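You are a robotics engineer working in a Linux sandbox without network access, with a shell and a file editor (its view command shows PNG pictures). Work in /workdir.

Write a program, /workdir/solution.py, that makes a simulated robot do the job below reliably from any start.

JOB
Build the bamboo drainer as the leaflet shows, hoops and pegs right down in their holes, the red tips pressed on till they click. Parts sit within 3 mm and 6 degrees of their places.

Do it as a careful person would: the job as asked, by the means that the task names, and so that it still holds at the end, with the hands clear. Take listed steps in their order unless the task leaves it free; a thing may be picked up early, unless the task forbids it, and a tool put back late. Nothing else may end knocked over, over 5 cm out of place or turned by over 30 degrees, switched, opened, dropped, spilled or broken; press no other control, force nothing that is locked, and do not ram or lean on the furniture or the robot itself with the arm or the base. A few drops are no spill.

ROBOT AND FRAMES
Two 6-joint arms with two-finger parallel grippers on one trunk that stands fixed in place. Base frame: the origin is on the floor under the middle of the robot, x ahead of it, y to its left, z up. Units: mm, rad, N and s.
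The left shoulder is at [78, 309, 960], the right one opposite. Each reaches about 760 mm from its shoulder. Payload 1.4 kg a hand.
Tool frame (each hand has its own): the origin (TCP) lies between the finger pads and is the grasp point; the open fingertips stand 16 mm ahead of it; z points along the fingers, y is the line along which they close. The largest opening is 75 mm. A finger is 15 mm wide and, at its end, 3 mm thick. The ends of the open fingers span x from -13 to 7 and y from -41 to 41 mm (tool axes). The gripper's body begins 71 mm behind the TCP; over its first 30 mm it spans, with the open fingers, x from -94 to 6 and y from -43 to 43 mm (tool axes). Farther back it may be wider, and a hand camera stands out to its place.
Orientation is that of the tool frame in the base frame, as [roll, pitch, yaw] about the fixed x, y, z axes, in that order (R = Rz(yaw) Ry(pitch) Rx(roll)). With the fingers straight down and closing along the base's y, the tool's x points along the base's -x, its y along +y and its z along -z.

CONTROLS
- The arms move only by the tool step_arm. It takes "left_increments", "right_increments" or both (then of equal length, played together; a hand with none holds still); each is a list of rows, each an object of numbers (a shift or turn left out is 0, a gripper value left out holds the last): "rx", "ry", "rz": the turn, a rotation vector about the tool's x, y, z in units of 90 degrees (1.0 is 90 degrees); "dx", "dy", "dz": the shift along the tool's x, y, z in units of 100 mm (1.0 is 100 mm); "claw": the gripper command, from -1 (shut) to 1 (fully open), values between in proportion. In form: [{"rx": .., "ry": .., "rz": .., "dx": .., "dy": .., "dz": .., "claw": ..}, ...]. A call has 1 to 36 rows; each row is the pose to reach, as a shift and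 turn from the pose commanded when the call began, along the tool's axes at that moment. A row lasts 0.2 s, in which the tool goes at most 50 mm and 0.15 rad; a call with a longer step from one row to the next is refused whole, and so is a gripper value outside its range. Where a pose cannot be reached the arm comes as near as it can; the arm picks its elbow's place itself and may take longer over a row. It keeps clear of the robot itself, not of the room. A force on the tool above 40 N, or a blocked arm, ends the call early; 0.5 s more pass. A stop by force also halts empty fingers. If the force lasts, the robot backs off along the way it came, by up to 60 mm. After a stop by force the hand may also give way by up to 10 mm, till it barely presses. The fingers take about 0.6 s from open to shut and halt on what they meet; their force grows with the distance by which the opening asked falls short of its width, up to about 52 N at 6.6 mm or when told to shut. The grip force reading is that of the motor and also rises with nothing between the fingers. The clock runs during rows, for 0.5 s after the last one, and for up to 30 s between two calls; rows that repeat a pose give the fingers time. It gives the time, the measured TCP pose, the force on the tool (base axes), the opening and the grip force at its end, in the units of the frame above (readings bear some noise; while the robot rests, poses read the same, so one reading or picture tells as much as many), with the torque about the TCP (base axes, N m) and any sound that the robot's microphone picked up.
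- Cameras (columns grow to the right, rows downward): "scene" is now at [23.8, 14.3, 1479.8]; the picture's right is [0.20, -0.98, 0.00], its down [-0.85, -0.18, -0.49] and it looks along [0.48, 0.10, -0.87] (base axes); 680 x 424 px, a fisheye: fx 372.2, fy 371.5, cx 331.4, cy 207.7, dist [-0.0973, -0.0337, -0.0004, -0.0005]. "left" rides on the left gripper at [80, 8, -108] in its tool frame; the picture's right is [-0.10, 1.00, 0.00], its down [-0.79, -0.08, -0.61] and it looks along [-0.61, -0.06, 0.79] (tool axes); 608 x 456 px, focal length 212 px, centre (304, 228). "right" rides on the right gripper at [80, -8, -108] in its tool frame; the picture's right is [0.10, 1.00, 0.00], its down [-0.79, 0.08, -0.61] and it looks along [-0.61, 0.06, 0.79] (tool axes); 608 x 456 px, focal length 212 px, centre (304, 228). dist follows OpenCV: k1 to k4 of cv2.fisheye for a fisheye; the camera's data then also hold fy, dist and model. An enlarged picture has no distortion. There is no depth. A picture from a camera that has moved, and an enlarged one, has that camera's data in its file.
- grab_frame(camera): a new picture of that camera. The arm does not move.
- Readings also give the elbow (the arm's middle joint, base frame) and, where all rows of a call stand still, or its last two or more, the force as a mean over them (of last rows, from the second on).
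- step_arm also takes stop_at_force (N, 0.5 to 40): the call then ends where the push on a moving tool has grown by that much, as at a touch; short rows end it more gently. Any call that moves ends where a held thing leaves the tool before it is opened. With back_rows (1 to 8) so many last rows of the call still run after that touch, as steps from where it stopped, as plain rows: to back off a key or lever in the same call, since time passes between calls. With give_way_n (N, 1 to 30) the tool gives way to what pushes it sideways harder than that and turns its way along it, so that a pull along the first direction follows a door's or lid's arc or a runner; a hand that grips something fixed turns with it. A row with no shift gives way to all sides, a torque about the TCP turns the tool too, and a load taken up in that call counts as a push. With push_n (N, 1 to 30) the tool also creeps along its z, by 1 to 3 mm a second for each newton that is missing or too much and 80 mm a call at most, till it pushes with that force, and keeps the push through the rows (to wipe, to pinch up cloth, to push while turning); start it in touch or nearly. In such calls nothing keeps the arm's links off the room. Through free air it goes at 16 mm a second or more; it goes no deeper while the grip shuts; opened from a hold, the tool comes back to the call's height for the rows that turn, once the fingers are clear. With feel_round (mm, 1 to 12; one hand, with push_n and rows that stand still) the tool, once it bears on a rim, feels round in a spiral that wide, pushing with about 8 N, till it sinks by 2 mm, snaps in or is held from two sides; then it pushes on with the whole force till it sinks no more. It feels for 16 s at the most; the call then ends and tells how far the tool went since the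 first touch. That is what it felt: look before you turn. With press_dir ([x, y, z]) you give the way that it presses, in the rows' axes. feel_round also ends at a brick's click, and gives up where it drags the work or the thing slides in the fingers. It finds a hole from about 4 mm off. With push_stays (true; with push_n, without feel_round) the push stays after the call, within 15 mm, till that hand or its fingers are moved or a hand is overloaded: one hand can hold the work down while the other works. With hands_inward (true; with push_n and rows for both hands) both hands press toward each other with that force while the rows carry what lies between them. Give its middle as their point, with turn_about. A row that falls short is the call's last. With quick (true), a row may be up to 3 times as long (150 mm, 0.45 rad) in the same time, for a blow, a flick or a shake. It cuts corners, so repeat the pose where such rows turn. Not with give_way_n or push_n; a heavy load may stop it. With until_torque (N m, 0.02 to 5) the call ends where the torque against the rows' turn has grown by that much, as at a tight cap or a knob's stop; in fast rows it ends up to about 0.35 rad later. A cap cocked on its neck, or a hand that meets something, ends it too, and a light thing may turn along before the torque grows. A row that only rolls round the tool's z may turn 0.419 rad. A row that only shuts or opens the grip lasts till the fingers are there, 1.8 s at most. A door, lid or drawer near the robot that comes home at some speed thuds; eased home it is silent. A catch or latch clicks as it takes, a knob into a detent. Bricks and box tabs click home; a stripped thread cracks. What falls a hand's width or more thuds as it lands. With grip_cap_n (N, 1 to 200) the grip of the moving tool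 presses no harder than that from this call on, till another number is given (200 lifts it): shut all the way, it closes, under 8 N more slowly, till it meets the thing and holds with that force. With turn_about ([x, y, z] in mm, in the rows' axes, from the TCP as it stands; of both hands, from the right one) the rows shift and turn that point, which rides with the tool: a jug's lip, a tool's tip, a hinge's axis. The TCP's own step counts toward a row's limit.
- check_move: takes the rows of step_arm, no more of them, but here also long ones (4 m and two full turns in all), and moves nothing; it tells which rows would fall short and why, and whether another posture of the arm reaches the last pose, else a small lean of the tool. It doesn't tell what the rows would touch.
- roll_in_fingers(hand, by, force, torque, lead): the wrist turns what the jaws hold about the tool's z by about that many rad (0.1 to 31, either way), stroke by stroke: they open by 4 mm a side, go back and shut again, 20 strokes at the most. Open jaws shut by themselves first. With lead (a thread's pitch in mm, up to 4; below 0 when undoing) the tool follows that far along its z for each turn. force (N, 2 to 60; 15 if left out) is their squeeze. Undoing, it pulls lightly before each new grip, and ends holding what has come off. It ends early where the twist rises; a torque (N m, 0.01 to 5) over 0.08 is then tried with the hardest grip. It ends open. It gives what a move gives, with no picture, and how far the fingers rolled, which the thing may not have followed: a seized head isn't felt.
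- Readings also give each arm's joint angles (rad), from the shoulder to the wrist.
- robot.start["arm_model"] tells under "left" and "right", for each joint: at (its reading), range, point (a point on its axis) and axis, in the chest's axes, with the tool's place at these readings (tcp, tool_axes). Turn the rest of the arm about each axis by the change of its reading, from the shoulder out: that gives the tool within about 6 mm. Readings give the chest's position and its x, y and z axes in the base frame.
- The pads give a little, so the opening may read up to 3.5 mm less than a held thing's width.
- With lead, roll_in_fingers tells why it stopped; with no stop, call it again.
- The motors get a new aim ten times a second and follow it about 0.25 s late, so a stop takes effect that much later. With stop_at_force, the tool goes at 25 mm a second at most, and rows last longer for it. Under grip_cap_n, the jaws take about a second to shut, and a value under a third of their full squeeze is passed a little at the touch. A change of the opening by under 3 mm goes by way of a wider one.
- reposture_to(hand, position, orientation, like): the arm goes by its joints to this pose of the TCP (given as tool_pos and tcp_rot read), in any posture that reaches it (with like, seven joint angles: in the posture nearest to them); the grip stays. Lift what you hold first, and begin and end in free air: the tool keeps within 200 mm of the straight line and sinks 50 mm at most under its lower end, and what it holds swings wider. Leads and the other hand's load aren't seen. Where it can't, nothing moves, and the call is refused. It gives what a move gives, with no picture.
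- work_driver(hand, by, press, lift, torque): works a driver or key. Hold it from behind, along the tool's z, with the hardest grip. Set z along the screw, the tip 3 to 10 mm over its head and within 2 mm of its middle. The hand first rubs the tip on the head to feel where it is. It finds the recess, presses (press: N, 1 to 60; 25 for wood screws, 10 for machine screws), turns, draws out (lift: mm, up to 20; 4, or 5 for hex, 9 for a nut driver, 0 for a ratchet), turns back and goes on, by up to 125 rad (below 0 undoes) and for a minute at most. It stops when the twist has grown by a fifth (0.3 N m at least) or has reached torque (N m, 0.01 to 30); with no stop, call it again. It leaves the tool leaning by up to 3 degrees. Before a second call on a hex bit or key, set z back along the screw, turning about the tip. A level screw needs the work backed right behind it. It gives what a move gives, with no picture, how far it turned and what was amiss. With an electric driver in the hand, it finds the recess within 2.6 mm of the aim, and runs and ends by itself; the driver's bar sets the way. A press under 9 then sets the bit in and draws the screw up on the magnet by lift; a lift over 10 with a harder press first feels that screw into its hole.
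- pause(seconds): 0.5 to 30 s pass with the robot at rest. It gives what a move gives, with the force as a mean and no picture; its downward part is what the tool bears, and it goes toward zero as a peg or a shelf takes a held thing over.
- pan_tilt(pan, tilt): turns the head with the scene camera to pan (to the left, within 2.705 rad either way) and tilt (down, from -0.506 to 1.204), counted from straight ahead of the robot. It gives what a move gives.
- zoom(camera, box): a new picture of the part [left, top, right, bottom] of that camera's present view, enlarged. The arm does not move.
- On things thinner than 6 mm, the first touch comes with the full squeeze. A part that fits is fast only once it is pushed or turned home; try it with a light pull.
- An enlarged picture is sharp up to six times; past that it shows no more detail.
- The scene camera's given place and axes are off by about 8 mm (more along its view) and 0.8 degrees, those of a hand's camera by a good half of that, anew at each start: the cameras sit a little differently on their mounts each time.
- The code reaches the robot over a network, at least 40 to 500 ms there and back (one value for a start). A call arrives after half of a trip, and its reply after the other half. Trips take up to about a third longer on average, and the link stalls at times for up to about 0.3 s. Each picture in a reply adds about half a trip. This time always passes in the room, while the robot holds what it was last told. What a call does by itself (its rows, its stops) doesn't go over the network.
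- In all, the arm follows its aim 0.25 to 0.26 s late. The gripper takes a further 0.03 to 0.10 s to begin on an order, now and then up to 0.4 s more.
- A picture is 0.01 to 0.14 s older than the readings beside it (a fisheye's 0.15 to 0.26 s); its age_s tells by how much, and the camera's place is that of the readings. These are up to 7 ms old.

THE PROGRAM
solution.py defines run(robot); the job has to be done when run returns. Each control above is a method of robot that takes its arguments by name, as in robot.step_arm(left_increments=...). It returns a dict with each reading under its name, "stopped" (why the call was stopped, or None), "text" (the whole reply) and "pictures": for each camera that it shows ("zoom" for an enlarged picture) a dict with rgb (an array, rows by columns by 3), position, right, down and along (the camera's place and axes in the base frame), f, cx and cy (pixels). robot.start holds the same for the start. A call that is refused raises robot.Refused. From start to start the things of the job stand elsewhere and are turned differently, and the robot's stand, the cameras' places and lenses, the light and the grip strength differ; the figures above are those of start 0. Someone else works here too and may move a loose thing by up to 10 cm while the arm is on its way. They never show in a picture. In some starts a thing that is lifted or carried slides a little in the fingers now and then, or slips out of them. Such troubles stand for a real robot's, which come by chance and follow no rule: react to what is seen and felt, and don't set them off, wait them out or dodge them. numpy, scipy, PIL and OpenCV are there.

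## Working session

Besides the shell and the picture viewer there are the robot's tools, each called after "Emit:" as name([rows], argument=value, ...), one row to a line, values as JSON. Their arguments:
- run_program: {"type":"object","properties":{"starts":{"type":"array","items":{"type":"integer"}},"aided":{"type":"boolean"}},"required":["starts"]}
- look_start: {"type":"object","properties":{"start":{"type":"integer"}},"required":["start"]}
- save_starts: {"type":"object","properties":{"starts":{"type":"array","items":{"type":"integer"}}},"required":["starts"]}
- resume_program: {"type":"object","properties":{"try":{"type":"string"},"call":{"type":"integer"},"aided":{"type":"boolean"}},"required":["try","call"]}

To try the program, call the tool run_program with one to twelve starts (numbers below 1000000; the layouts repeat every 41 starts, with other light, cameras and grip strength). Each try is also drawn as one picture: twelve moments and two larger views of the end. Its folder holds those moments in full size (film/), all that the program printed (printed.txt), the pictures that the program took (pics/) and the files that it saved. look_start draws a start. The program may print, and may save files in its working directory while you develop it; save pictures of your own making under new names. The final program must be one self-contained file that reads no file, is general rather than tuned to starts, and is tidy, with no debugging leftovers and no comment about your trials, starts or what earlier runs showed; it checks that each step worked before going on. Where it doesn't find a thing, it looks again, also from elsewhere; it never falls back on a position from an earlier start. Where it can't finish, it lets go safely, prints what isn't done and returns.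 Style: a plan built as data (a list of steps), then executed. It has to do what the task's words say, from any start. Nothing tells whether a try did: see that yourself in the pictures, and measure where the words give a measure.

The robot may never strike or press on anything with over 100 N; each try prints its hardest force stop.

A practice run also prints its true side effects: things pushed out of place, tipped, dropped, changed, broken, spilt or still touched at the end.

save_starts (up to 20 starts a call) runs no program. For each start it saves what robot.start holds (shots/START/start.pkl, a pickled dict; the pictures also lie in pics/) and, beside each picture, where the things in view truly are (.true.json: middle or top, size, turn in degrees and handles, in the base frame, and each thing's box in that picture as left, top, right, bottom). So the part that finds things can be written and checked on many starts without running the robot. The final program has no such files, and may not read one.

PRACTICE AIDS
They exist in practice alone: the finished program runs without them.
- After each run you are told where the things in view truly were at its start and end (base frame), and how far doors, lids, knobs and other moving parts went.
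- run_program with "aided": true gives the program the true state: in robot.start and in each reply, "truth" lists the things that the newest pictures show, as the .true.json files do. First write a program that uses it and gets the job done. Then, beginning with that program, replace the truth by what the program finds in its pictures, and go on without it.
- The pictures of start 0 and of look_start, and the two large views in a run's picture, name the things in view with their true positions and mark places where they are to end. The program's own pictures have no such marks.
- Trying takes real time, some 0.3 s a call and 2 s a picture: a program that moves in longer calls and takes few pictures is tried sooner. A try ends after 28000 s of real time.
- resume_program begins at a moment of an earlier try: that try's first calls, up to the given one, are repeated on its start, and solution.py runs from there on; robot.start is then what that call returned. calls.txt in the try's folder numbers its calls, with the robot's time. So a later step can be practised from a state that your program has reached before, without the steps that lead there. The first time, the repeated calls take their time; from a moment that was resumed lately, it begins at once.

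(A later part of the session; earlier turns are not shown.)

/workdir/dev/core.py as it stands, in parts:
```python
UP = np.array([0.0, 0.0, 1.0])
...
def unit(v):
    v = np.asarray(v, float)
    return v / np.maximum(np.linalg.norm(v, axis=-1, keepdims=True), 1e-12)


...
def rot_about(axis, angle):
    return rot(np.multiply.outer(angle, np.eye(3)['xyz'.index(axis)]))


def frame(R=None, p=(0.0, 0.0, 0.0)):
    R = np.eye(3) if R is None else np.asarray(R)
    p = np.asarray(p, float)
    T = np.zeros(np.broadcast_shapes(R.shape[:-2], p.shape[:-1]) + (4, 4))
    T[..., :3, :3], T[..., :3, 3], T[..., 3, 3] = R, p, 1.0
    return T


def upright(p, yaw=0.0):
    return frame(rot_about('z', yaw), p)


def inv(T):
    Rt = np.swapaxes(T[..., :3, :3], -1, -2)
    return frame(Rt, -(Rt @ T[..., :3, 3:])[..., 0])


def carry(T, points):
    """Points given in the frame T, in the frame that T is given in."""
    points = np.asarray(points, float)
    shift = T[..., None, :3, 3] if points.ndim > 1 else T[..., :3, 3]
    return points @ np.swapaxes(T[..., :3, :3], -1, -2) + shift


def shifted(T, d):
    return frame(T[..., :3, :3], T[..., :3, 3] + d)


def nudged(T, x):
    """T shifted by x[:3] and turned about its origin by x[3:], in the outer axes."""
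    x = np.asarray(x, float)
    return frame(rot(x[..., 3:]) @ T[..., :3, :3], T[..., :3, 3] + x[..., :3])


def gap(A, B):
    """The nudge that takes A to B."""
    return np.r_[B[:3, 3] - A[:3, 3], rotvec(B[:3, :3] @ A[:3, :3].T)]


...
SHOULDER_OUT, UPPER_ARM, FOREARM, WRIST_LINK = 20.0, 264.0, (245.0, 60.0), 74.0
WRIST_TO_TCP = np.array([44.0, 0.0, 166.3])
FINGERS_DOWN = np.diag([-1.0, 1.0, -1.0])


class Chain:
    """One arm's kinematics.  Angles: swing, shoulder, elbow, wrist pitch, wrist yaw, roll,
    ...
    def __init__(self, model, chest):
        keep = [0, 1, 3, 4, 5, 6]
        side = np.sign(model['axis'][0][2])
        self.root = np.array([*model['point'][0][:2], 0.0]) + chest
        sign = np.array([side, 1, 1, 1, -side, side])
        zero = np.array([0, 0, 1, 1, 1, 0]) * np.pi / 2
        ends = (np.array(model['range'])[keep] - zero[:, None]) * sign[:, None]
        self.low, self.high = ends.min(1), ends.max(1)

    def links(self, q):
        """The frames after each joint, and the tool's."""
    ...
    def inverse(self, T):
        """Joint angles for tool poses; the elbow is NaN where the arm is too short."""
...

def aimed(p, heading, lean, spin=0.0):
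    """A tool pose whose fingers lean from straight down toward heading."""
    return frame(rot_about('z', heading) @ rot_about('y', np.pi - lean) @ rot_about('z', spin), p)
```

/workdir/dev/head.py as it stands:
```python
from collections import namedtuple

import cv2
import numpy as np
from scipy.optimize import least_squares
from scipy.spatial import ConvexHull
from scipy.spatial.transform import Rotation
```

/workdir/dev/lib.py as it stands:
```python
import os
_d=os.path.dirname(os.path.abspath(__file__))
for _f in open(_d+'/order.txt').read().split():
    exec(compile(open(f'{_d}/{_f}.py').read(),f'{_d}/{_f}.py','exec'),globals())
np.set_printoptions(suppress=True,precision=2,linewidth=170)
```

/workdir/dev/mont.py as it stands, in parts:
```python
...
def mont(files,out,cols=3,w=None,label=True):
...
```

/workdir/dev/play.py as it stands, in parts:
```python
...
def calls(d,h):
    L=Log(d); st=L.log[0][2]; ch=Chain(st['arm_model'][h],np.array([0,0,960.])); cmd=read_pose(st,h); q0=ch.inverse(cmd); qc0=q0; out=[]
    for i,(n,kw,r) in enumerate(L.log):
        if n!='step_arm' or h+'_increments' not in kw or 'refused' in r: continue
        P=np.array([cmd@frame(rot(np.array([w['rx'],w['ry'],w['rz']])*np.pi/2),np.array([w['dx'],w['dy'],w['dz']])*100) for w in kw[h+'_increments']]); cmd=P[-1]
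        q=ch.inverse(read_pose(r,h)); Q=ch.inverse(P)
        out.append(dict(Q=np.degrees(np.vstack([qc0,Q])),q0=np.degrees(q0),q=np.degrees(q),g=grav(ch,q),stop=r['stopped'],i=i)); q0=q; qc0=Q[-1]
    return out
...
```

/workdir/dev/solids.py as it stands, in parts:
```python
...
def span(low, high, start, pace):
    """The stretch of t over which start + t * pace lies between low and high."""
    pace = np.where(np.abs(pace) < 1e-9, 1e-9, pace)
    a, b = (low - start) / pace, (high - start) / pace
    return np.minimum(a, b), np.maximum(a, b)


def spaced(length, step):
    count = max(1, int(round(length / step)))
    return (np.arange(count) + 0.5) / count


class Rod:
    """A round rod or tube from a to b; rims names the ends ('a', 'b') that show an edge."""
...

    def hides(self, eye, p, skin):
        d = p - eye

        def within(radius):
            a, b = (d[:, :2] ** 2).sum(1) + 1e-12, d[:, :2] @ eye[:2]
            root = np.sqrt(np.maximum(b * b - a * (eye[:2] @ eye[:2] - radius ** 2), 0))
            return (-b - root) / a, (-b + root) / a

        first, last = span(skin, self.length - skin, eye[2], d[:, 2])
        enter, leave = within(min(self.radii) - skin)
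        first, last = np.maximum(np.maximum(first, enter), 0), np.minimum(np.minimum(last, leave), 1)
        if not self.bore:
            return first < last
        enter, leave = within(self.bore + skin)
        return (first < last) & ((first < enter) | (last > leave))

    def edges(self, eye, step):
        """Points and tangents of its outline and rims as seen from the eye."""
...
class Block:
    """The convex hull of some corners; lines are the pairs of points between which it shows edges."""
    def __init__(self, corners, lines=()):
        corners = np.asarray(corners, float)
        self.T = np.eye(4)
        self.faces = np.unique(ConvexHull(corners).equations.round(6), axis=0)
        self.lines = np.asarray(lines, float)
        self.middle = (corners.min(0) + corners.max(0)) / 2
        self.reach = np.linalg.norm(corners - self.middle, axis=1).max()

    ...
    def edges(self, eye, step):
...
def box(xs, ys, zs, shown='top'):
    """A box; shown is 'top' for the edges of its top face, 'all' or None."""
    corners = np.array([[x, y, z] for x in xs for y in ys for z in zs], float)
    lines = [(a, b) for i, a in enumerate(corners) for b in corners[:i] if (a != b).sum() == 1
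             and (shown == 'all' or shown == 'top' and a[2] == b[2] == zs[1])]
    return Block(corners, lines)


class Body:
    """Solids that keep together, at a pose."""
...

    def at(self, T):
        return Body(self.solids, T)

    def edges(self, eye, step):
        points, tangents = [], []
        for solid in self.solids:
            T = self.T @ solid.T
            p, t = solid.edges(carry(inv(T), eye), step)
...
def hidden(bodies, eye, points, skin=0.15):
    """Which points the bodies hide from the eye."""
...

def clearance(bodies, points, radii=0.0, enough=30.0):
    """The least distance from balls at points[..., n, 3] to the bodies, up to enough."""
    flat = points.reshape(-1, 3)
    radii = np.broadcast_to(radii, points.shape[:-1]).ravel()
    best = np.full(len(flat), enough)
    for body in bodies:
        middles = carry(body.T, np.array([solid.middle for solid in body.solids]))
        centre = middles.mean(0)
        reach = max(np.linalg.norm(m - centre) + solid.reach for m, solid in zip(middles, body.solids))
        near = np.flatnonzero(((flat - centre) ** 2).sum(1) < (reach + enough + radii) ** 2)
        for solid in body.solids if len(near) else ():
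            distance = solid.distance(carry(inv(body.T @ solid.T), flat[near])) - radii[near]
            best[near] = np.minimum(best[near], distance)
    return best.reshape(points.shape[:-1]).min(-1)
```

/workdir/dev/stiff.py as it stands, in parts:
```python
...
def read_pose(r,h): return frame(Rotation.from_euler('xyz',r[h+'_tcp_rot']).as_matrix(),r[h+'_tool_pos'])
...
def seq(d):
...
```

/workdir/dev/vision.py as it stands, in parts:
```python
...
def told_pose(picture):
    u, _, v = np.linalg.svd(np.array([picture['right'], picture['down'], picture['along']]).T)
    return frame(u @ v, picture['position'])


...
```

Emit:
run_program(starts=[0])

```text
start 0: the program ran to its end; ended at 167 s after 194 calls; force stops 0; side effects: none; picture: runs/011_start0/film.png
truly, at the start (base frame, mm): drainer base middle [499.0, -68.0, 758.0], turned 95.0 degrees; tall plate hoop middle [504.0, 266.0, 801.0], turned -85.0 degrees; tall plate hoop middle [511.0, 178.0, 801.0], turned -85.0 degrees; low plate hoop middle [500.0, 310.0, 783.0], turned -85.0 degrees; low plate hoop middle [507.0, 222.0, 783.0], turned -85.0 degrees; cutlery cup middle [636.0, 300.0, 805.0], turned -85.0 degrees; cup divider middle [674.0, 231.0, 815.0], turned 85.0 degrees; long cup peg middle [591.0, -359.0, 810.0], turned -99.0 degrees; long cup peg middle [581.0, -428.0, 810.0], turned -99.0 degrees; short cup peg middle [527.0, -349.0, 790.0], turned -99.0 degrees; short cup peg middle [517.0, -418.0, 790.0], turned -99.0 degrees; peg tip middle [463.0, -339.0, 770.0], turned 81.0 degrees; peg tip middle [452.0, -408.0, 770.0], turned 81.0 degrees; peg tip middle [405.0, -299.0, 770.0], turned -86.0 degrees; peg tip middle [377.0, -402.0, 770.0], turned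 131.0 degrees; peg packing middle [502.0, -381.0, 750.0], turned -99.0 degrees
truly, at the end (base frame, mm): drainer base middle [499.0, -68.0, 758.0], turned 95.0 degrees; tall plate hoop middle [504.0, 266.0, 801.0], turned -85.0 degrees; tall plate hoop middle [511.0, 178.0, 801.0], turned -85.0 degrees; low plate hoop middle [500.0, 310.0, 783.0], turned -85.0 degrees; low plate hoop middle [507.0, 222.0, 783.0], turned -85.0 degrees; cutlery cup middle [636.0, 300.0, 805.0], turned -85.0 degrees; cup divider middle [674.0, 231.0, 815.0], turned 85.0 degrees; long cup peg middle [591.0, -359.0, 810.0], turned -99.0 degrees; long cup peg middle [581.0, -428.0, 810.0], turned -99.0 degrees; short cup peg middle [527.0, -349.0, 790.0], turned -99.0 degrees; short cup peg middle [517.0, -418.0, 790.0], turned -99.0 degrees; peg tip middle [463.0, -339.0, 770.0], turned 81.0 degrees; peg tip middle [452.0, -408.0, 770.0], turned 81.0 degrees; peg tip middle [405.0, -299.0, 770.0], turned -86.0 degrees; peg tip middle [377.0, -402.0, 770.0], turned 131.0 degrees; peg packing middle [502.0, -381.0, 750.0], turned -99.0 degrees
```

```bash
cd /workdir && cat > dev/plot.py <<'E'
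import numpy as np, cv2
def panel(curves,w=330,h=230,title=''):
    im=np.full((h,w,3),255,np.uint8); X=np.concatenate([np.asarray(c[0],float) for c in curves]);Y=np.concatenate([np.asarray(c[1],float) for c in curves])
    x0,x1,y0,y1=X.min(),X.max()+1e-9,Y.min(),Y.max()+1e-9
    for (x,y),col in zip(curves,[(0,0,255),(255,0,0),(0,150,0),(200,0,200),(0,150,150),(0,0,0)]):
        P=np.c_[10+(np.asarray(x)-x0)/(x1-x0)*(w-20),h-10-(np.asarray(y)-y0)/(y1-y0)*(h-35)].astype(np.int32)
        cv2.polylines(im,[P],False,col,1,cv2.LINE_AA)
        for p in P: cv2.circle(im,tuple(map(int,p)),2,col,-1)
    cv2.putText(im,f'{title} x[{x0:.2f},{x1:.2f}] y[{y0:.2f},{y1:.2f}]',(3,14),0,.4,(0,0,0)); return im
E
cat > dev/micro.py <<'E'
from play import *; from plot import *; from mont import mont
ims=[]
for h in ('left','right'):
    C=calls('runs/011_start0',h)[1:-1]; c=np.array([x['Q'][-1] for x in C]); q=np.array([x['q'] for x in C])
    for j in range(6): ims.append(panel([(c[:,j]-c[0,j],q[:,j]-c[0,j])],title=f'{h} {j}'))
mont(ims,'pics/m.png',6,label=False)
E
python3 dev/micro.py
```

```text
(no output)
```

View /workdir/pics/m.png

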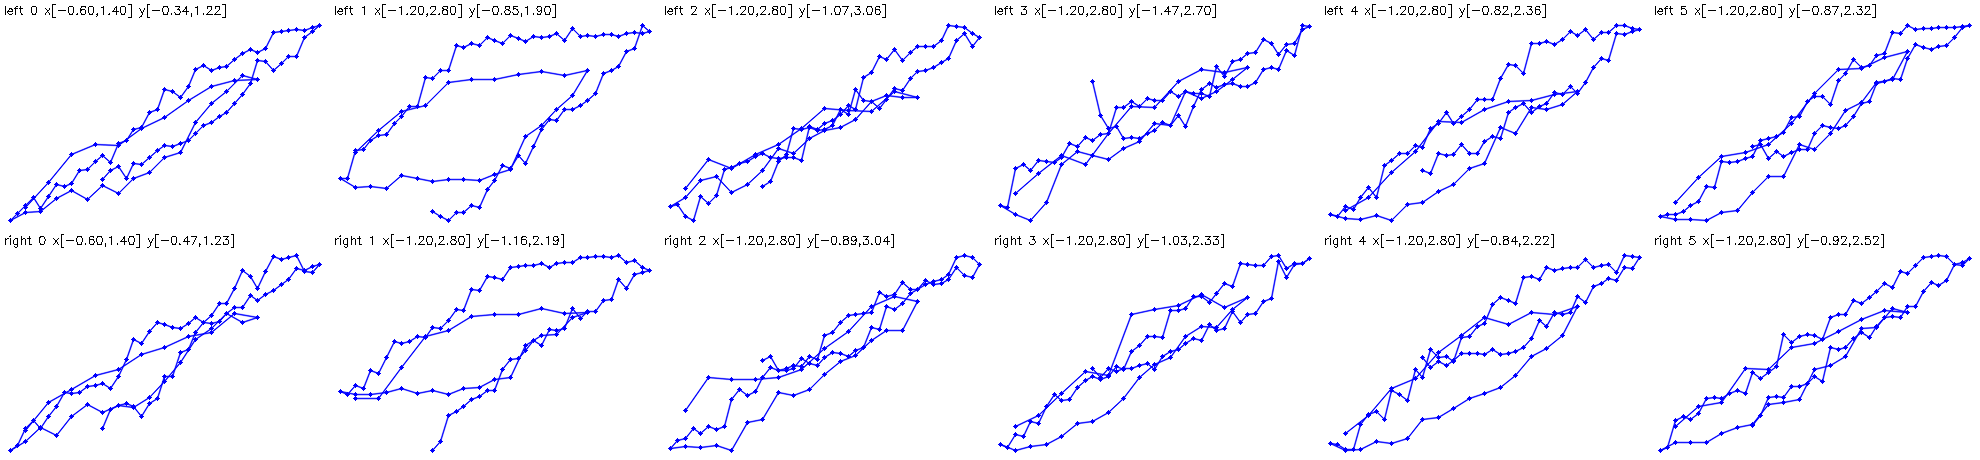

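```bash
cd /workdir && cat > dev/micro2.py <<'E'
from stiff import *
S=seq('runs/011_start0')
for h,sg in (('left',1),('right',-1)):
    s=[x for x in S if x['h']==h][2:-1]
    q=np.degrees([x['q'] for x in s]); ja=np.array([x['r'][h+'_joint angles'] for x in s])[:,[0,1,3,4,5,6]]
    ja=np.degrees(ja)*[-1*sg*-1*sg,1,1,1,1,1]
    print(h,'ik-vs-joint sd',np.minimum((q-ja).std(0),(q+ja).std(0)))
    P=np.array([read_pose(x['r'],h) for x in s]); G=np.array([gap(P[0],p) for p in P])*[1,1,1,57.3,57.3,57.3]
    d2=np.diff(G,2,axis=0); print(' cart 2nd diff sd/sqrt6',d2.std(0)/6**.5); d2=np.diff(q,2,axis=0); print(' joint',d2.std(0)/6**.5); print(np.corrcoef(d2.T))
    o='right' if h=='left' else 'left'; print(' other arm pos sd',np.array([x['r'][o+'_tool_pos'] for x in s]).std(0),np.array([x['r'][o+'_tcp_rot'] for x in s]).std(0)*57)
    if h=='left':
        for k in range(26,42): print(G[k],q[k]-q[0])
E
python3 dev/micro2.py
```

```text
left ik-vs-joint sd [0.04 0.05 0.09 0.08 0.06 0.05]
 cart 2nd diff sd/sqrt6 [0.55 0.37 0.97 0.12 0.17 0.1 ]
 joint [0.04 0.07 0.14 0.15 0.1  0.09]
[[ 1.   -0.23 -0.05 -0.04 -0.48 -0.1 ]
 [-0.23  1.   -0.33  0.76  0.22  0.16]
 [-0.05 -0.33  1.   -0.56 -0.01 -0.09]
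 [-0.04  0.76 -0.56  1.    0.02  0.11]
 [-0.48  0.22 -0.01  0.02  1.   -0.17]
 [-0.1   0.16 -0.09  0.11 -0.17  1.  ]]
 other arm pos sd [0.02 0.02 0.  ] [0. 0. 0.]
[-12.3   26.4  -46.     5.9    5.56   0.96] [1.12 2.7  2.86 1.93 2.31 1.91]
[-12.6   27.2  -46.2    5.96   5.59   1.  ] [1.17 2.61 3.04 1.9  2.34 1.95]
[-12.8   27.1  -46.4    5.96   5.59   1.  ] [1.15 2.59 3.13 1.83 2.35 1.93]
[-12.3   26.8  -46.7    5.93   5.42   1.03] [1.12 2.59 3.26 1.53 2.42 1.91]
[-12.3   26.9  -46.7    5.93   5.42   1.03] [1.13 2.58 3.28 1.52 2.41 1.92]
[-11.8   26.2  -46.2    5.74   5.25   0.97] [1.12 2.54 3.32 1.3  2.29 1.9 ]
[-11.3   25.9  -44.9    5.71   5.2    0.97] [1.12 2.57 2.98 1.54 2.29 1.9 ]
[-11.2   25.4  -44.3    5.6    5.19   0.91] [1.11 2.57 2.87 1.61 2.18 1.89]
[-10.5   24.3  -43.6    5.6    4.87   0.9 ] [0.98 2.54 2.86 1.35 2.35 1.87]
[-10.7   23.8  -43.7    5.56   4.89   0.75] [0.95 2.55 2.87 1.33 2.24 1.94]
[ -9.5   23.6  -42.6    5.42   4.64   0.93] [0.97 2.54 2.74 1.19 2.32 1.81]
[ -9.    22.6  -42.4    5.29   4.58   0.81] [0.94 2.65 2.56 1.16 2.18 1.82]
[ -9.    21.6  -41.8    4.93   4.45   0.98] [0.89 2.49 2.79 0.82 2.11 1.49]
[ -9.2   21.2  -41.8    4.99   4.55   0.98] [0.84 2.59 2.58 1.05 2.14 1.45]
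[ -7.3   20.   -40.7    4.61   4.04   1.1 ] [0.83 2.54 2.65 0.4  2.11 1.29]
[ -6.2   19.2  -38.7    4.48   3.78   1.1 ] [0.8  2.53 2.32 0.46 2.12 1.26]
right ik-vs-joint sd [0.03 0.05 0.07 0.07 0.05 0.05]
 cart 2nd diff sd/sqrt6 [0.59 0.34 0.49 0.1  0.17 0.11]
 joint [0.04 0.09 0.11 0.12 0.1  0.11]
[[ 1.   -0.3   0.21 -0.22 -0.51  0.28]
 [-0.3   1.   -0.54  0.73  0.17  0.07]
 [ 0.21 -0.54  1.   -0.33 -0.09  0.07]
 [-0.22  0.73 -0.33  1.    0.21  0.2 ]
 [-0.51  0.17 -0.09  0.21  1.   -0.31]
 [ 0.28  0.07  0.07  0.2  -0.31  1.  ]]
 other arm pos sd [0.71 0.18 0.16] [0.01 0.07 0.06]
```

```bash
cd /workdir
cat > dev/fing.py <<'E'
import sys; sys.path.insert(0,'dev')
from lib import *; from logs import *; from mont import mont
L=Log('runs/007_start0')
ims=[]
for n in (6,7,8,9):
    if n not in L.meta: continue
    i=L.meta[n][0]; p=L.pic(n); print(n,L.log[i][1],p['f'],[ (r['left_opening'],r['right_opening']) for _,_,r in L.log[:i] if 'left_opening' in r][-1])
    ims.append(np.clip((p['rgb']/255.)**.6*255,0,255).astype(np.uint8))
mont(ims[1:],'pics/m.png',3)
E
python3 dev/fing.py
```

```text
6 {'camera': 'scene', 'box': [262, 243, 352, 333]} 2536.7 (75.0, 75.1)
7 {'camera': 'left', 'box': [204, 160, 404, 310]} 646.0 (75.0, 75.1)
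8 {'camera': 'left', 'box': [204, 160, 404, 310]} 646.0 (38.1, 75.1)
9 {'camera': 'left', 'box': [204, 160, 404, 310]} 646.0 (0.2, 75.1)
```

View /workdir/pics/m.png

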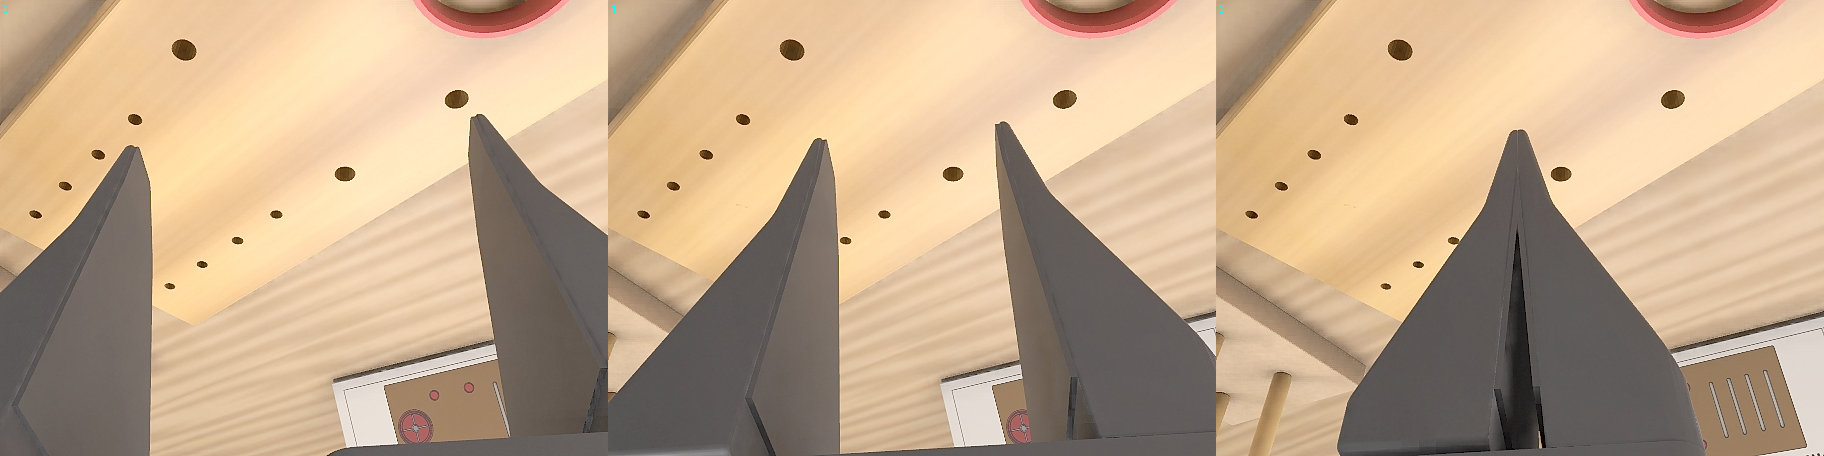

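```bash
cd /workdir && python3 - <<'E'
s=open('dev/core.py').read()
a=s.index("def aimed(")
s=s[:a]+'''def aimed(p, heading, lean, roll=0.0):
    """A tool pose whose fingers lean from straight down toward heading, rolled about that line."""
    return frame(rot_about('z', heading) @ rot_about('x', roll) @ rot_about('y', np.pi - lean), p)
'''
open('dev/core.py','w').write(s)
s=open('dev/solids.py').read()
s=s.replace('''    def hides(self, eye, p, skin):
        d = p - eye
''','''    def balls(self):
        """Balls (x, y, z, radius) that stand in for it."""
        radius = max(self.radii)
        if self.bore:
            angle, z = np.meshgrid(2 * np.pi * spaced(2 * np.pi * radius, 8), np.linspace(0, self.length, 6))
            return np.stack([radius * np.cos(angle), radius * np.sin(angle), z, 0 * z + 1], -1).reshape(-1, 4)
        inset = min(0.6 * radius, self.length / 2)
        z = np.linspace(inset, self.length - inset, 1 + int(np.ceil((self.length - 2 * inset) / max(radius, 6))))
        return np.c_[0 * z, 0 * z, z, 0 * z + radius]

    def hides(self, eye, p, skin):
        d = p - eye
''')
s=s.replace('''        corners = np.asarray(corners, float)
        self.T = np.eye(4)
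''','''        self.corners = corners = np.asarray(corners, float)
        self.T = np.eye(4)
''')
s=s.replace('''    def hides(self, eye, p, skin):
        first, last = span(-1e7''','''    def balls(self):
        points = np.vstack([self.corners, self.edges(None, 8.0)[0]])
        return np.c_[points, np.zeros(len(points))]

    def hides(self, eye, p, skin):
        first, last = span(-1e7''')
s=s.replace('''    def at(self, T):
        return Body(self.solids, T)
''','''    def at(self, T):
        return Body(self.solids, T)

    def balls(self):
        found = [(self.T @ solid.T, solid.balls()) for solid in self.solids]
        return np.vstack([np.c_[carry(T, balls[:, :3]), balls[:, 3]] for T, balls in found])
''')
a=s.index("def clearance(")
s=s[:a]+'''def clearance(solids, poses, balls, enough=20.0):
    """For each pose of the solids, their least distance to the balls, up to enough."""
    points = carry(inv(poses), balls[:, :3])
    best = np.full(points.shape[:2], enough)
    for solid in solids:
        near = ((points - solid.middle) ** 2).sum(-1) < (solid.reach + enough + balls[:, 3]) ** 2
        distance = solid.distance(carry(inv(solid.T), points[near])) - balls[np.nonzero(near)[1], 3]
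        best[near] = np.minimum(best[near], distance)
    return best.min(1)


def lowest(solids, poses):
    """For each pose of the solids, the height of their lowest point."""
    balls = Body(solids, np.eye(4)).balls()
    return (carry(poses, balls[:, :3])[..., 2] - balls[:, 3]).min(-1)
'''
open('dev/solids.py','w').write(s)
E
cat > dev/parts.py <<'E'


# ---------------------------------------------------------------- the drainer's parts

def upright_rod(bottom, top, radius, x=0.0, y=0.0, **more):
    return Rod([x, y, bottom], [x, y, top], radius, **more)


# The base's frame lies in the middle of its top face, with the ring toward +x.
BOARD_THICKNESS, PACKING_THICKNESS = 25.0, 20.0
HOOP_ROWS, HALF_SPAN = (-138.15, -106.15, -74.15, -42.15), 45.0
LONG_PEG_HOLES = ((4.65, 52.15), (71.65, 52.15))
SHORT_PEG_HOLES = ((4.65, -47.85), (71.65, -47.85))
RING_MIDDLE, RING_HEIGHT = (123.5, 2.2), 12.0
HOLES = np.array([(x, side * HALF_SPAN, 0.0) for x in HOOP_ROWS for side in (1, -1)]
                 + [(x, y, 0.0) for x, y in LONG_PEG_HOLES + SHORT_PEG_HOLES])
HOLE_RADII = np.array([2.9] * 8 + [4.9] * 4)
BOARD = box((-163.5, 163.5), (-84.0, 84.0), (-BOARD_THICKNESS, 0.0))
RING = upright_rod(0.0, RING_HEIGHT, 33.4, *RING_MIDDLE, bore=30.1, rims='ab')
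MOUTHS = [upright_rod(-0.01, 0.0, radius, x, y, rims='b') for (x, y, _), radius in zip(HOLES, HOLE_RADII)]
NUB_LENGTH, TENON_LENGTH, CUP_FLOOR = 8.0, 16.0, 2.5


@dataclass(eq=False)
class Kind:
    """A kind of part.  Its frame lies in the middle of its lower end."""
    name: str
    solids: list
    height: float
    tint: str                # its colour, and
    probes: list             # points at which that shows from above
    feet: list               # the ends that go in first
    width: float             # between the fingers
    grips: tuple             # heights at which it can be held
    packed: float            # how deep it stands in its packing
    travel: float            # how deep it goes into its place
    play: float              # how far off it still finds its way in
    turns: int = 36          # in how many ways it fits its place
    push: float = 0.0        # the most that it may take to press it home (N)
    in_fingers: float = 3.0  # how far ahead of the TCP it is held


def hoop(name, height):
    bar, corner = height - 3.0, 14.0
    bend = np.linspace(0, np.pi / 2, 5)
    half = [(HALF_SPAN, 2.5)] + list(zip(HALF_SPAN - corner * (1 - np.cos(bend)), bar - corner * (1 - np.sin(bend))))
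    line = [(0, y, z) for y, z in half] + [(0, -y, z) for y, z in half[::-1]]
    solids = [Rod(a, b, 2.95) for a, b in zip(line, line[1:])]
    solids += [upright_rod(0.0, 2.5, 1.7, y=y, radius_b=2.95, rims='a') for y in (HALF_SPAN, -HALF_SPAN)]
    return Kind(name, solids, height, 'grey', [(0, y, bar) for y in (-25, 0, 25)],
                [(0, HALF_SPAN, 0), (0, -HALF_SPAN, 0)], 6.0, (bar,), 17.0, 17.0, 1.5, turns=2, push=20.0)


def peg(name, height):
    shoulder = height - NUB_LENGTH
    solids = [upright_rod(0.0, 2.5, 3.6, radius_b=4.9, rims='a'), upright_rod(2.5, TENON_LENGTH, 4.9),
              upright_rod(TENON_LENGTH, shoulder, 6.85, rims='ab'), upright_rod(shoulder, height - 2, 3.9),
              upright_rod(height - 2, height, 3.9, radius_b=3.05, rims='b')]
    return Kind(name, solids, height, 'bamboo', [(0, 0, z) for z in np.linspace(30, shoulder - 10, 4)],
                [(0, 0, 0)], 14.0, (shoulder - 14, shoulder - 30), TENON_LENGTH, TENON_LENGTH, 1.5, push=20.0)


TALL_HOOP, LOW_HOOP = hoop('tall hoop', 115.3), hoop('low hoop', 79.7)
LONG_PEG, SHORT_PEG = peg('long peg', 133.0), peg('short peg', 93.0)
CUP = Kind('cup', [upright_rod(0.0, 90.0, 29.0, bore=26.6, rims='ab'), upright_rod(0.0, CUP_FLOOR, 4.0)], 90.0,
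           'red', [(15, 0, 88), (-15, 0, 88), (0, 15, 88), (0, -15, 88)], [(0, 25, 0), (0, -25, 0)],
           58.0, (78.0,), 0.0, RING_HEIGHT, 1.5, in_fingers=0.0)
DIVIDER = Kind('divider', [box((-25, 25), (-1.15, 1.15), (0, 80), 'all'), box((-1.15, 1.15), (-25, 25), (0, 80), 'all'),
                           upright_rod(80.0, 108.5, 6.9, rims='ab')], 110.0,
               'grey', [(0, 0, z) for z in (60, 80, 100)], [(20, 0, 0), (-20, 0, 0), (0, 20, 0), (0, -20, 0)],
               14.0, (103.0,), 0.0, 90.0 - CUP_FLOOR, 1.8, turns=4, in_fingers=5.0)
TIP = Kind('tip', [upright_rod(0.0, 16.0, 8.75, rims='a'), upright_rod(16.0, 19.5, 8.75, radius_b=7.5, rims='b')], 19.5,
           'red', [(0, 0, 6), (3, 3, 16), (-3, -3, 16)], [(0, 0, 0)],
           17.5, (15.0,), 0.0, NUB_LENGTH, 1.2, push=30.0, in_fingers=7.0)
KIT = {TALL_HOOP: 2, LOW_HOOP: 2, CUP: 1, DIVIDER: 1, LONG_PEG: 2, SHORT_PEG: 2, TIP: 4}


# ---------------------------------------------------------------- the plan

# spot: where the part's lower end comes to lie, in the base's frame; host: the kind it goes into or onto.
Step = namedtuple('Step', 'kind spot host')
PLAN = [
    [Step(TALL_HOOP, (x, 0.0, -TALL_HOOP.travel), None) for x in HOOP_ROWS[:2]],
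    [Step(LOW_HOOP, (x, 0.0, -LOW_HOOP.travel), None) for x in HOOP_ROWS[2:]],
    [Step(CUP, (*RING_MIDDLE, 0.0), None)],
    [Step(DIVIDER, (*RING_MIDDLE, CUP_FLOOR), CUP)],
    [Step(LONG_PEG, (x, y, -TENON_LENGTH), None) for x, y in LONG_PEG_HOLES],
    [Step(SHORT_PEG, (x, y, -TENON_LENGTH), None) for x, y in SHORT_PEG_HOLES],
    [Step(TIP, (x, y, kind.height - TENON_LENGTH - NUB_LENGTH), kind)
     for kind, holes in ((LONG_PEG, LONG_PEG_HOLES), (SHORT_PEG, SHORT_PEG_HOLES)) for x, y in holes],
]
E
sed -i 's/^from collections import namedtuple/from collections import namedtuple\nfrom dataclasses import dataclass/' dev/head.py
cat > dev/hand.py <<'E'


# ---------------------------------------------------------------- the hand's shape (tool frame)

FULL_OPENING, FINGER_END = 75.0, 16.0
FINGER_SECTIONS = ((FINGER_END, -6.5, 3.0), (-10.0, -30.0, 6.0), (-71.0, -100.0, 24.0))  # z, back edge, thickness
FINGER_FRONT = 6.5
PALM = [box((-97, 6), (-43, 43), (-101, -71), None), Rod([-44, 0, -101], [-44, 0, -150], 31.0),
        box((-97, -60), (-20, 20), (-150, -101), None), Rod([-79, 0, -166], [-9, 0, -166], 34.0),
        Rod([-44, 0, -150], [-44, 0, -260], 42.0), box((-15, 80), (-14, 14), (-128, -114), None)]


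def fingers(narrow, wide=None):
    """The room that the fingers take up between two openings."""
    wide = narrow if wide is None else wide
    return [Block([(x, side * y, z) for z, back, thickness in sections for x in (back, FINGER_FRONT)
                   for y in (narrow / 2, wide / 2 + thickness)])
            for side in (-1, 1) for sections in (FINGER_SECTIONS[:2], FINGER_SECTIONS[1:])]


def camera_housing(mount):
    return Block(carry(mount, box((-13, 13), (-13, 13), (-26, 0)).corners))
E
echo "head core solids vision parts hand" > dev/order.txt
python3 - <<'E'
import sys; sys.path.insert(0,'/workdir/dev')
from lib import *
import pickle
st=pickle.load(open('/workdir/shots/0/start.pkl','rb'))
ch=Chain(st['arm_model']['left'],np.array([0,0,960.])); print(np.degrees(ch.low),np.degrees(ch.high)); ch=Chain(st['arm_model']['right'],np.array([0,0,960.])); print(np.degrees(ch.low),np.degrees(ch.high))
for k in KIT: print(k.name,len(Body(k.solids,np.eye(4)).balls()))
print(st.keys())
E
```

```text
[-173.  -88.  -88. -178.  -88. -118.] [148. 118.  85.  -2.  88. 118.]
[-148.  -88.  -88. -178.  -88. -118.] [173. 118.  85.  -2.  88. 118.]
tall hoop 63
low hoop 51
cup 139
divider 156
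long peg 23
short peg 17
tip 3
dict_keys(['stopped', 'text', 'time', 'left_tool_pos', 'left_tcp_rot', 'left_force', 'left_ft_torque', 'left_opening', 'left_grasp_force', 'left_joint angles', 'left_elbow', 'right_tool_pos', 'right_tcp_rot', 'right_force', 'right_ft_torque', 'right_opening', 'right_grasp_force', 'right_joint angles', 'right_elbow', 'chest position', 'chest axes', 'head pan, tilt', 'pictures', 'arm_model'])
```

```bash
cd /workdir && python3 - <<'E'
s=open('dev/core.py').read()
s=s.replace("""        self.low, self.high = ends.min(1), ends.max(1)
""","""        self.low, self.high = ends.min(1), ends.max(1)
        self.low[2] = LEAST_BEND - np.arctan2(*FOREARM)
""").replace("FINGERS_DOWN = np.diag([-1.0, 1.0, -1.0])\n","FINGERS_DOWN = np.diag([-1.0, 1.0, -1.0])\nLEAST_BEND = 0.2\n")
open('dev/core.py','w').write(s)
s=open('dev/parts.py').read()
s=s.replace("""    feet: list               # the ends that go in first
""","").replace("""    turns: int = 36 ""","""    feet: tuple = ((0, 0, 0),)
    turns: int = 36 """)
s=s.replace("""for y in (-25, 0, 25)],
                [(0, HALF_SPAN, 0), (0, -HALF_SPAN, 0)], 6.0, (bar,), 17.0, 17.0, 1.5, turns=2, push=20.0)""","""for y in (-25, 0, 25)],
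                6.0, (bar,), 17.0, 17.0, 1.5, feet=((0, HALF_SPAN, 0), (0, -HALF_SPAN, 0)), turns=2, push=20.0)""")
s=s.replace("[(0, 0, 0)], 14.0, (shoulder","14.0, (shoulder").replace(" [(0, 25, 0), (0, -25, 0)],","").replace(" [(20, 0, 0), (-20, 0, 0), (0, 20, 0), (0, -20, 0)],","").replace("(-3, -3, 16)], [(0, 0, 0)],","(-3, -3, 16)],")
open('dev/parts.py','w').write(s)
E
cat > dev/planner.py <<'E'


# ---------------------------------------------------------------- choosing grasps

BACK_OFF = 30.0      # how far the open hand stands back along its fingers before and after a grasp
FINGER_ROOM = 9.0    # between each open finger and the part
HEADROOM = 18.0      # between what travels and the highest thing on the table
LEAST_MARGIN, LEAST_CLEARANCE = 0.05, 2.5


def grips(kind):
    """The tool poses, in the part's frame, at which it can be held: by heading, then by manner."""
    is_hoop = len(kind.feet) > 1
    headings = np.radians([90, 270] if is_hoop else np.arange(0, 360, 10))
    rolls = np.radians(np.arange(-55, 56, 5) if is_hoop else [0])
    heading, lean, roll, height = np.meshgrid(headings, np.radians(np.arange(-10, 66, 5)), rolls, kind.grips,
                                              indexing='ij')
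    poses = aimed(height[..., None] * UP, heading, lean, roll) @ frame(None, -kind.in_fingers * UP)
    return poses.reshape(len(headings), -1, 4, 4)


def backed(T, distance=BACK_OFF):
    return T @ frame(None, -np.multiply.outer(distance, UP))


def opening_for(kind):
    return min(FULL_OPENING, kind.width + 2 * FINGER_ROOM)


def column(model, T, pivot, rise, step=12.0):
    """Tool poses from T straight up; where the arm needs it they lean back about the pivot."""
    heights = np.linspace(0, rise, 2 + int(rise / step))
    across = unit(np.cross(T[:3, 3] - model.root, UP))
    tilts = nudged(frame(None, pivot), np.outer(np.radians(np.arange(0, 31)), np.r_[0, 0, 0, across]))
    poses = shifted(tilts @ frame(None, -pivot) @ T, heights[:, None, None] * UP)
    good = model.margin(model.inverse(poses)) > LEAST_MARGIN
    least = np.maximum.accumulate(np.where(good.any(1), good.argmax(1), good.shape[1] - 1))
    return poses[np.arange(len(heights)), least]


class Site:
    """Where a part is taken or put: rates tool poses by reach, room and what the hand's camera sees."""

    def __init__(self, model, kind, T, depth, obstacles, floor):
        self.model, self.kind, self.T, self.depth, self.obstacles, self.floor = model, kind, T, depth, obstacles, floor
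        self.balls = np.vstack([body.balls() for body in obstacles])
        self.ceiling = max((self.balls[:, 2] + self.balls[:, 3]).max(), T[2, 3] + kind.height) + HEADROOM
        self.balls = self.balls[np.linalg.norm(self.balls[:, :2] - T[:2, 3], axis=1) < 300]
        self.mouths = carry(T, kind.feet) + depth * UP

    def loaded_way(self, tool):
        """Tool poses from the part's seat up to where it clears everything."""
        return column(self.model, tool, self.T[:3, 3], max(self.ceiling - self.T[2, 3], self.depth + 30.0) + 8.0)

    def empty_way(self, tool):
        """Tool poses from the grasp, back along the fingers and up to where the hand clears everything."""
        start = backed(tool)
        rise = max(self.ceiling - lowest(self.model.shell + fingers(FULL_OPENING), start), 20.0)
        return np.concatenate([backed(tool, np.array([0.0, 0.33, 0.67]) * BACK_OFF),
                               column(self.model, start, start[:3, 3], rise)])

    def rough_cost(self, tools):
        """A first rating of many poses; room_cost adds to it."""
        clear = shifted(tools, (self.depth + 12.0) * UP)
        margin = self.model.margin(self.model.inverse(np.stack([tools, clear, backed(tools)]))).min(0)
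        cost = np.where(margin > LEAST_MARGIN, 0.1 / np.maximum(margin, LEAST_MARGIN), np.inf)
        cost += (np.arccos(np.clip(-tools[..., 2, 2], -1, 1)) / 0.8) ** 2
        for rise, weight in ((0.0, 12.0), (25.0, 4.0)):
            seen = carry(inv(shifted(clear, rise * UP) @ self.model.mount), self.mouths)
            aside = (np.abs(seen[..., :2]) / np.maximum(seen[..., 2:], 1.0) / HAND_VIEW).max(-1)
            cost += weight * np.clip(aside - 0.75, 0, 0.5).mean(-1)
        return cost

    def room_cost(self, tool, is_place):
        kind, shell = self.kind, self.model.shell
        loaded, empty = self.loaded_way(tool), self.empty_way(tool)
        if self.model.margin(self.model.inverse(np.concatenate([loaded, empty]))).min() < LEAST_MARGIN:
            return np.inf
        shut, wide = fingers(kind.width), fingers(opening_for(kind))
        carried = loaded @ inv(tool) @ self.T
        room = min(clearance(shell + shut, loaded, self.balls).min(), clearance(shell + wide, empty, self.balls).min(),
                   clearance(fingers(kind.width, opening_for(kind)), tool[None], self.balls).min(),
                   clearance(shell, tool[None], Body(kind.solids, self.T).balls()).min(),
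                   lowest(shell, tool) - self.floor - 5.0,
                   *clearance(kind.solids, carried[carried[:, 2, 3] > self.T[2, 3] + self.depth + 20.0], self.balls))
        if room < LEAST_CLEARANCE or lowest(wide, tool) < self.floor + 1.5:
            return np.inf
        over = shifted(tool, (self.depth + 8.0) * UP) if is_place else backed(tool)
        eye = carry(over, self.model.mount[:3, 3])
        watched = np.vstack([self.mouths + rise * UP + [x, y, 0] for rise in (1, 12) for x, y in
                             ((0, 0), (5, 0), (-5, 0), (0, 5), (0, -5))])
        others = [body for body in self.obstacles if np.linalg.norm(body.T[:2, 3] - self.T[:2, 3]) > 10.0]
        unseen = hidden(others + [Body(shut if is_place else wide, over)], eye, watched).mean()
        return 12.0 / room + (6.0 if is_place else 1.5) * unseen


HAND_VIEW = np.array([304.0, 228.0]) / 212.0


def cheapest_grasp(kind, picks, place):
    """The best way from one of the sites picks to the site place: index of the site, both tool poses."""
    G = grips(kind)
    headings, manners = G.shape[:2]
    G = G.reshape(kind.turns, headings // kind.turns * manners, 4, 4)
    sites = [place] + picks
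    tools = np.array([site.T @ G for site in sites])
    cost = np.array([site.rough_cost(poses) for site, poses in zip(sites, tools)])
    examined = np.zeros(cost.shape, bool)
    while True:
        total = cost[0].min(0) + cost[1:].min((0, 1))
        manner = total.argmin()
        if not np.isfinite(total[manner]):
            return None
        site, turn = np.unravel_index(cost[1:, :, manner].argmin(), cost[1:].shape[:2])
        ends = [(0, cost[0, :, manner].argmin(), manner), (site + 1, turn, manner)]
        waiting = [end for end in ends if not examined[end]]
        if not waiting:
            return site, tools[ends[1]], tools[ends[0]], total[manner]
        cost[waiting[0]] += sites[waiting[0][0]].room_cost(tools[waiting[0]], waiting[0][0] == 0)
        examined[waiting[0]] = True
E
echo "head core solids vision parts hand planner" > dev/order.txt
cat > dev/feas.py <<'E'
import sys; sys.path.insert(0,'dev')
from lib import *; import pickle, json, time
NAMES={'tall plate hoop':TALL_HOOP,'low plate hoop':LOW_HOOP,'cutlery cup':CUP,'cup divider':DIVIDER,'long cup peg':LONG_PEG,'short cup peg':SHORT_PEG,'peg tip':TIP}
def truth(s):
    th=json.load(open(f'shots/{s}/pics/000_scene.true.json'))['things']; P=[]; base=None
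    for c in ('left','right'):
        for t in json.load(open(f'shots/{s}/pics/000_{c}.true.json'))['things']:
            if not any(t['centre']==u['centre'] for u in th): th.append(t)
    for t in th:
        if t['name']=='drainer base': base=upright(t['centre'][:2]+[765],np.radians(t['yaw']))
        elif t['name'] in NAMES: P.append([NAMES[t['name']],upright(t['centre'][:2]+[t['foot_top_z'][0]],np.radians(t['yaw'])),False])
    return base,P
class M(Chain):
    def __init__(s,st,h):
        super().__init__(st['arm_model'][h],np.array([0,0,960.])); s.mount=inv(frame(Rotation.from_euler('xyz',st[h+'_tcp_rot']).as_matrix(),st[h+'_tool_pos']))@told_pose(st['pictures'][h]); s.shell=PALM+[camera_housing(s.mount)]
if __name__=='__main__':
  for s in map(int,sys.argv[1:]):
    t0=time.time(); st=pickle.load(open(f'shots/{s}/start.pkl','rb')); base,P=truth(s); out=[]; ms={h:M(st,h) for h in ('left','right')}
    for stage in PLAN:
        kind=stage[0].kind; m=ms['left' if kind in (TALL_HOOP,LOW_HOOP,CUP,DIVIDER) else 'right']
        for step in sorted(stage,key=lambda x:-np.linalg.norm(carry(base,x.spot)[:2]-m.root[:2])):
            C=[p for p in P if p[0] is kind and not p[2]]
            if not C: out.append('missing'); continue
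            ob=lambda ex:[Body([RING],base)]+[Body(p[0].solids,p[1]) for p in P if p is not ex]
            B=base@frame(None,step.spot)
            g=cheapest_grasp(kind,[Site(m,kind,p[1],kind.packed,ob(p),760) for p in C],Site(m,kind,B,kind.travel,ob(None),765))
            if g is None: out.append(kind.name+':NONE'); p=C[0]
            else: p=C[g[0]]; out.append('%.0f/%.1f'%(np.degrees(np.arccos(-g[2][2,2])),g[3]))
            p[1]=B; p[2]=True
    print(s,' '.join(out),'%.0fs'%(time.time()-t0),flush=True)
E
(python3 dev/feas.py 0 1 2 3 4 5 6 7 8 9 > /tmp/a.txt 2>&1 &  python3 dev/feas.py 10 11 12 13 14 15 16 17 18 19 > /tmp/b.txt 2>&1; wait); cat /tmp/a.txt /tmp/b.txt
```

```text
Traceback (most recent call last):
  File "/workdir/dev/feas.py", line 26, in <module>
    g=cheapest_grasp(kind,[Site(m,kind,p[1],kind.packed,ob(p),760) for p in C],Site(m,kind,B,kind.travel,ob(None),765))
  File "/workdir/dev/planner.py", line 102, in cheapest_grasp
    G = grips(kind)
  File "/workdir/dev/planner.py", line 18, in grips
    poses = aimed(height[..., None] * UP, heading, lean, roll) @ frame(None, -kind.in_fingers * UP)
            ~~~~~^^^^^^^^^^^^^^^^^^^^^^^^^^^^^^^^^^^^^^^^^^^^^
  File "/workdir/dev/core.py", line 133, in aimed
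    return frame(rot_about('z', heading) @ rot_about('x', roll) @ rot_about('y', np.pi - lean), p)
                 ~~~~~~~~~^^^^^^^^^^^^^^
  File "/workdir/dev/core.py", line 21, in rot_about
    return rot(np.multiply.outer(angle, np.eye(3)['xyz'.index(axis)]))
  File "/workdir/dev/core.py", line 13, in rot
    return Rotation.from_rotvec(vector).as_matrix()
           ~~~~~~~~~~~~~~~~~~~~^^^^^^^^
  File "scipy/spatial/transform/_rotation.pyx", line 1280, in scipy.spatial.transform._rotation.Rotation.from_rotvec
ValueError: Expected `rot_vec` to have shape (3,) or (N, 3), got (2, 16, 23, 1, 3)
Traceback (most recent call last):
  File "/workdir/dev/feas.py", line 26, in <module>
    g=cheapest_grasp(kind,[Site(m,kind,p[1],kind.packed,ob(p),760) for p in C],Site(m,kind,B,kind.travel,ob(None),765))
  File "/workdir/dev/planner.py", line 102, in cheapest_grasp
    G = grips(kind)
  File "/workdir/dev/planner.py", line 18, in grips
    poses = aimed(height[..., None] * UP, heading, lean, roll) @ frame(None, -kind.in_fingers * UP)
            ~~~~~^^^^^^^^^^^^^^^^^^^^^^^^^^^^^^^^^^^^^^^^^^^^^
  File "/workdir/dev/core.py", line 133, in aimed
    return frame(rot_about('z', heading) @ rot_about('x', roll) @ rot_about('y', np.pi - lean), p)
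                 ~~~~~~~~~^^^^^^^^^^^^^^
  File "/workdir/dev/core.py", line 21, in rot_about
    return rot(np.multiply.outer(angle, np.eye(3)['xyz'.index(axis)]))
  File "/workdir/dev/core.py", line 13, in rot
    return Rotation.from_rotvec(vector).as_matrix()
           ~~~~~~~~~~~~~~~~~~~~^^^^^^^^
  File "scipy/spatial/transform/_rotation.pyx", line 1280, in scipy.spatial.transform._rotation.Rotation.from_rotvec
ValueError: Expected `rot_vec` to have shape (3,) or (N, 3), got (2, 16, 23, 1, 3)
```

```bash
cd /workdir && python3 - <<'E'
s=open('dev/core.py').read()
s=s.replace("""    return Rotation.from_rotvec(vector).as_matrix()
""","""    return Rotation.from_rotvec(np.reshape(vector, (-1, 3))).as_matrix().reshape(np.shape(vector) + (3,))
""")
open('dev/core.py','w').write(s)
E
export OMP_NUM_THREADS=1 OPENBLAS_NUM_THREADS=1
(python3 dev/feas.py 0 1 2 3 4 5 6 7 8 9 > /tmp/a.txt 2>&1 &  python3 dev/feas.py 10 11 12 13 14 15 16 17 18 19 > /tmp/b.txt 2>&1; wait); tail -n 12 /tmp/a.txt; tail -n 10 /tmp/b.txt
```

```text
0 53/4.3 44/4.8 36/3.1 32/3.1 30/2.4 40/4.2 20/2.0 20/2.0 30/2.7 20/2.0 tip:NONE 10/5.8 5/5.2 0/5.0 26s
1 16/1.9 15/2.3 16/1.8 18/2.5 25/2.3 35/3.7 35/2.7 20/1.9 35/2.9 missing tip:NONE tip:NONE 20/2.0 missing 14s
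2 28/2.4 21/2.6 18/2.1 11/2.1 10/1.6 15/2.8 10/1.6 10/1.6 5/1.7 5/1.6 5/5.0 0/4.7 0/4.9 0/4.7 52s
3 16/1.8 16/2.2 16/1.8 18/2.6 30/2.5 40/4.2 25/2.1 15/1.8 10/1.6 0/1.6 tip:NONE 10/5.5 0/4.9 0/4.7 46s
4 28/2.3 21/2.4 18/2.1 11/2.0 15/1.8 15/2.8 30/2.4 20/2.0 45/3.5 25/2.8 tip:NONE tip:NONE tip:NONE 10/5.5 25s
5 7/1.6 7/1.9 16/1.7 14/2.5 30/2.4 35/3.9 30/2.4 20/2.0 5/2.0 10/1.6 tip:NONE tip:NONE 0/4.8 0/4.7 42s
6 11/1.7 11/2.1 18/2.1 15/2.1 20/1.9 20/3.0 25/2.2 20/1.9 20/1.9 5/1.7 tip:NONE 10/5.6 5/5.4 0/4.8 40s
7 11/1.7 11/2.1 16/1.7 18/2.5 35/2.8 45/5.3 30/2.4 25/2.1 10/1.7 5/1.6 tip:NONE tip:NONE 5/4.9 0/4.7 42s
8 18/1.9 14/2.1 18/2.1 11/2.0 10/1.6 15/2.7 10/1.7 0/1.6 0/1.7 10/1.6 5/5.0 0/4.9 0/4.7 0/4.8 63s
9 7/1.6 7/2.0 11/1.6 18/2.5 40/3.1 45/5.5 20/1.9 15/1.7 10/1.9 5/1.6 10/6.3 5/5.1 0/4.8 0/4.6 52s
12 57/5.5 56/5.6 42/4.0 36/3.7 15/1.9 25/3.2 20/1.9 20/1.9 35/3.0 25/2.4 tip:NONE tip:NONE 5/5.4 5/5.0 21s
13 25/2.3 20/2.5 18/2.1 18/2.2 5/1.6 15/2.7 10/1.6 10/1.6 15/1.8 15/1.8 10/5.4 5/5.0 0/4.8 0/4.7 52s
14 54/4.8 56/5.7 38/3.7 35/3.5 40/3.1 30/3.5 25/2.3 25/2.2 45/6.3 40/3.4 tip:NONE tip:NONE tip:NONE missing 11s
15 48/4.1 44/4.7 36/3.0 28/3.0 20/1.9 25/3.2 20/1.9 20/2.0 5/1.8 10/1.6 5/5.1 0/4.8 0/4.8 0/4.7 43s
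16 7/1.6 7/1.9 10/1.6 18/2.4 25/2.1 30/3.5 20/2.0 15/1.8 10/1.6 5/1.6 tip:NONE 10/5.5 0/4.7 0/4.6 53s
/workdir/dev/feas.py:28: RuntimeWarning: invalid value encountered in arccos
  else: p=C[g[0]]; out.append('%.0f/%.1f'%(np.degrees(np.arccos(-g[2][2,2])),g[3]))
17 18/1.9 14/2.2 22/2.2 31/3.9 55/5.2 60/12.6 15/1.8 20/1.9 10/1.6 5/1.7 10/5.6 5/5.1 0/4.7 nan/4.6 49s
18 28/2.3 22/2.7 27/2.9 30/5.2 55/5.2 60/12.6 25/2.1 missing 10/1.9 10/1.6 tip:NONE 10/5.4 15/1.7 nan/4.7 28s
19 29/2.4 25/2.6 25/2.2 14/2.1 20/1.9 25/3.1 20/1.9 20/1.9 35/2.9 25/2.2 tip:NONE tip:NONE 10/6.6 5/5.1 24s
```

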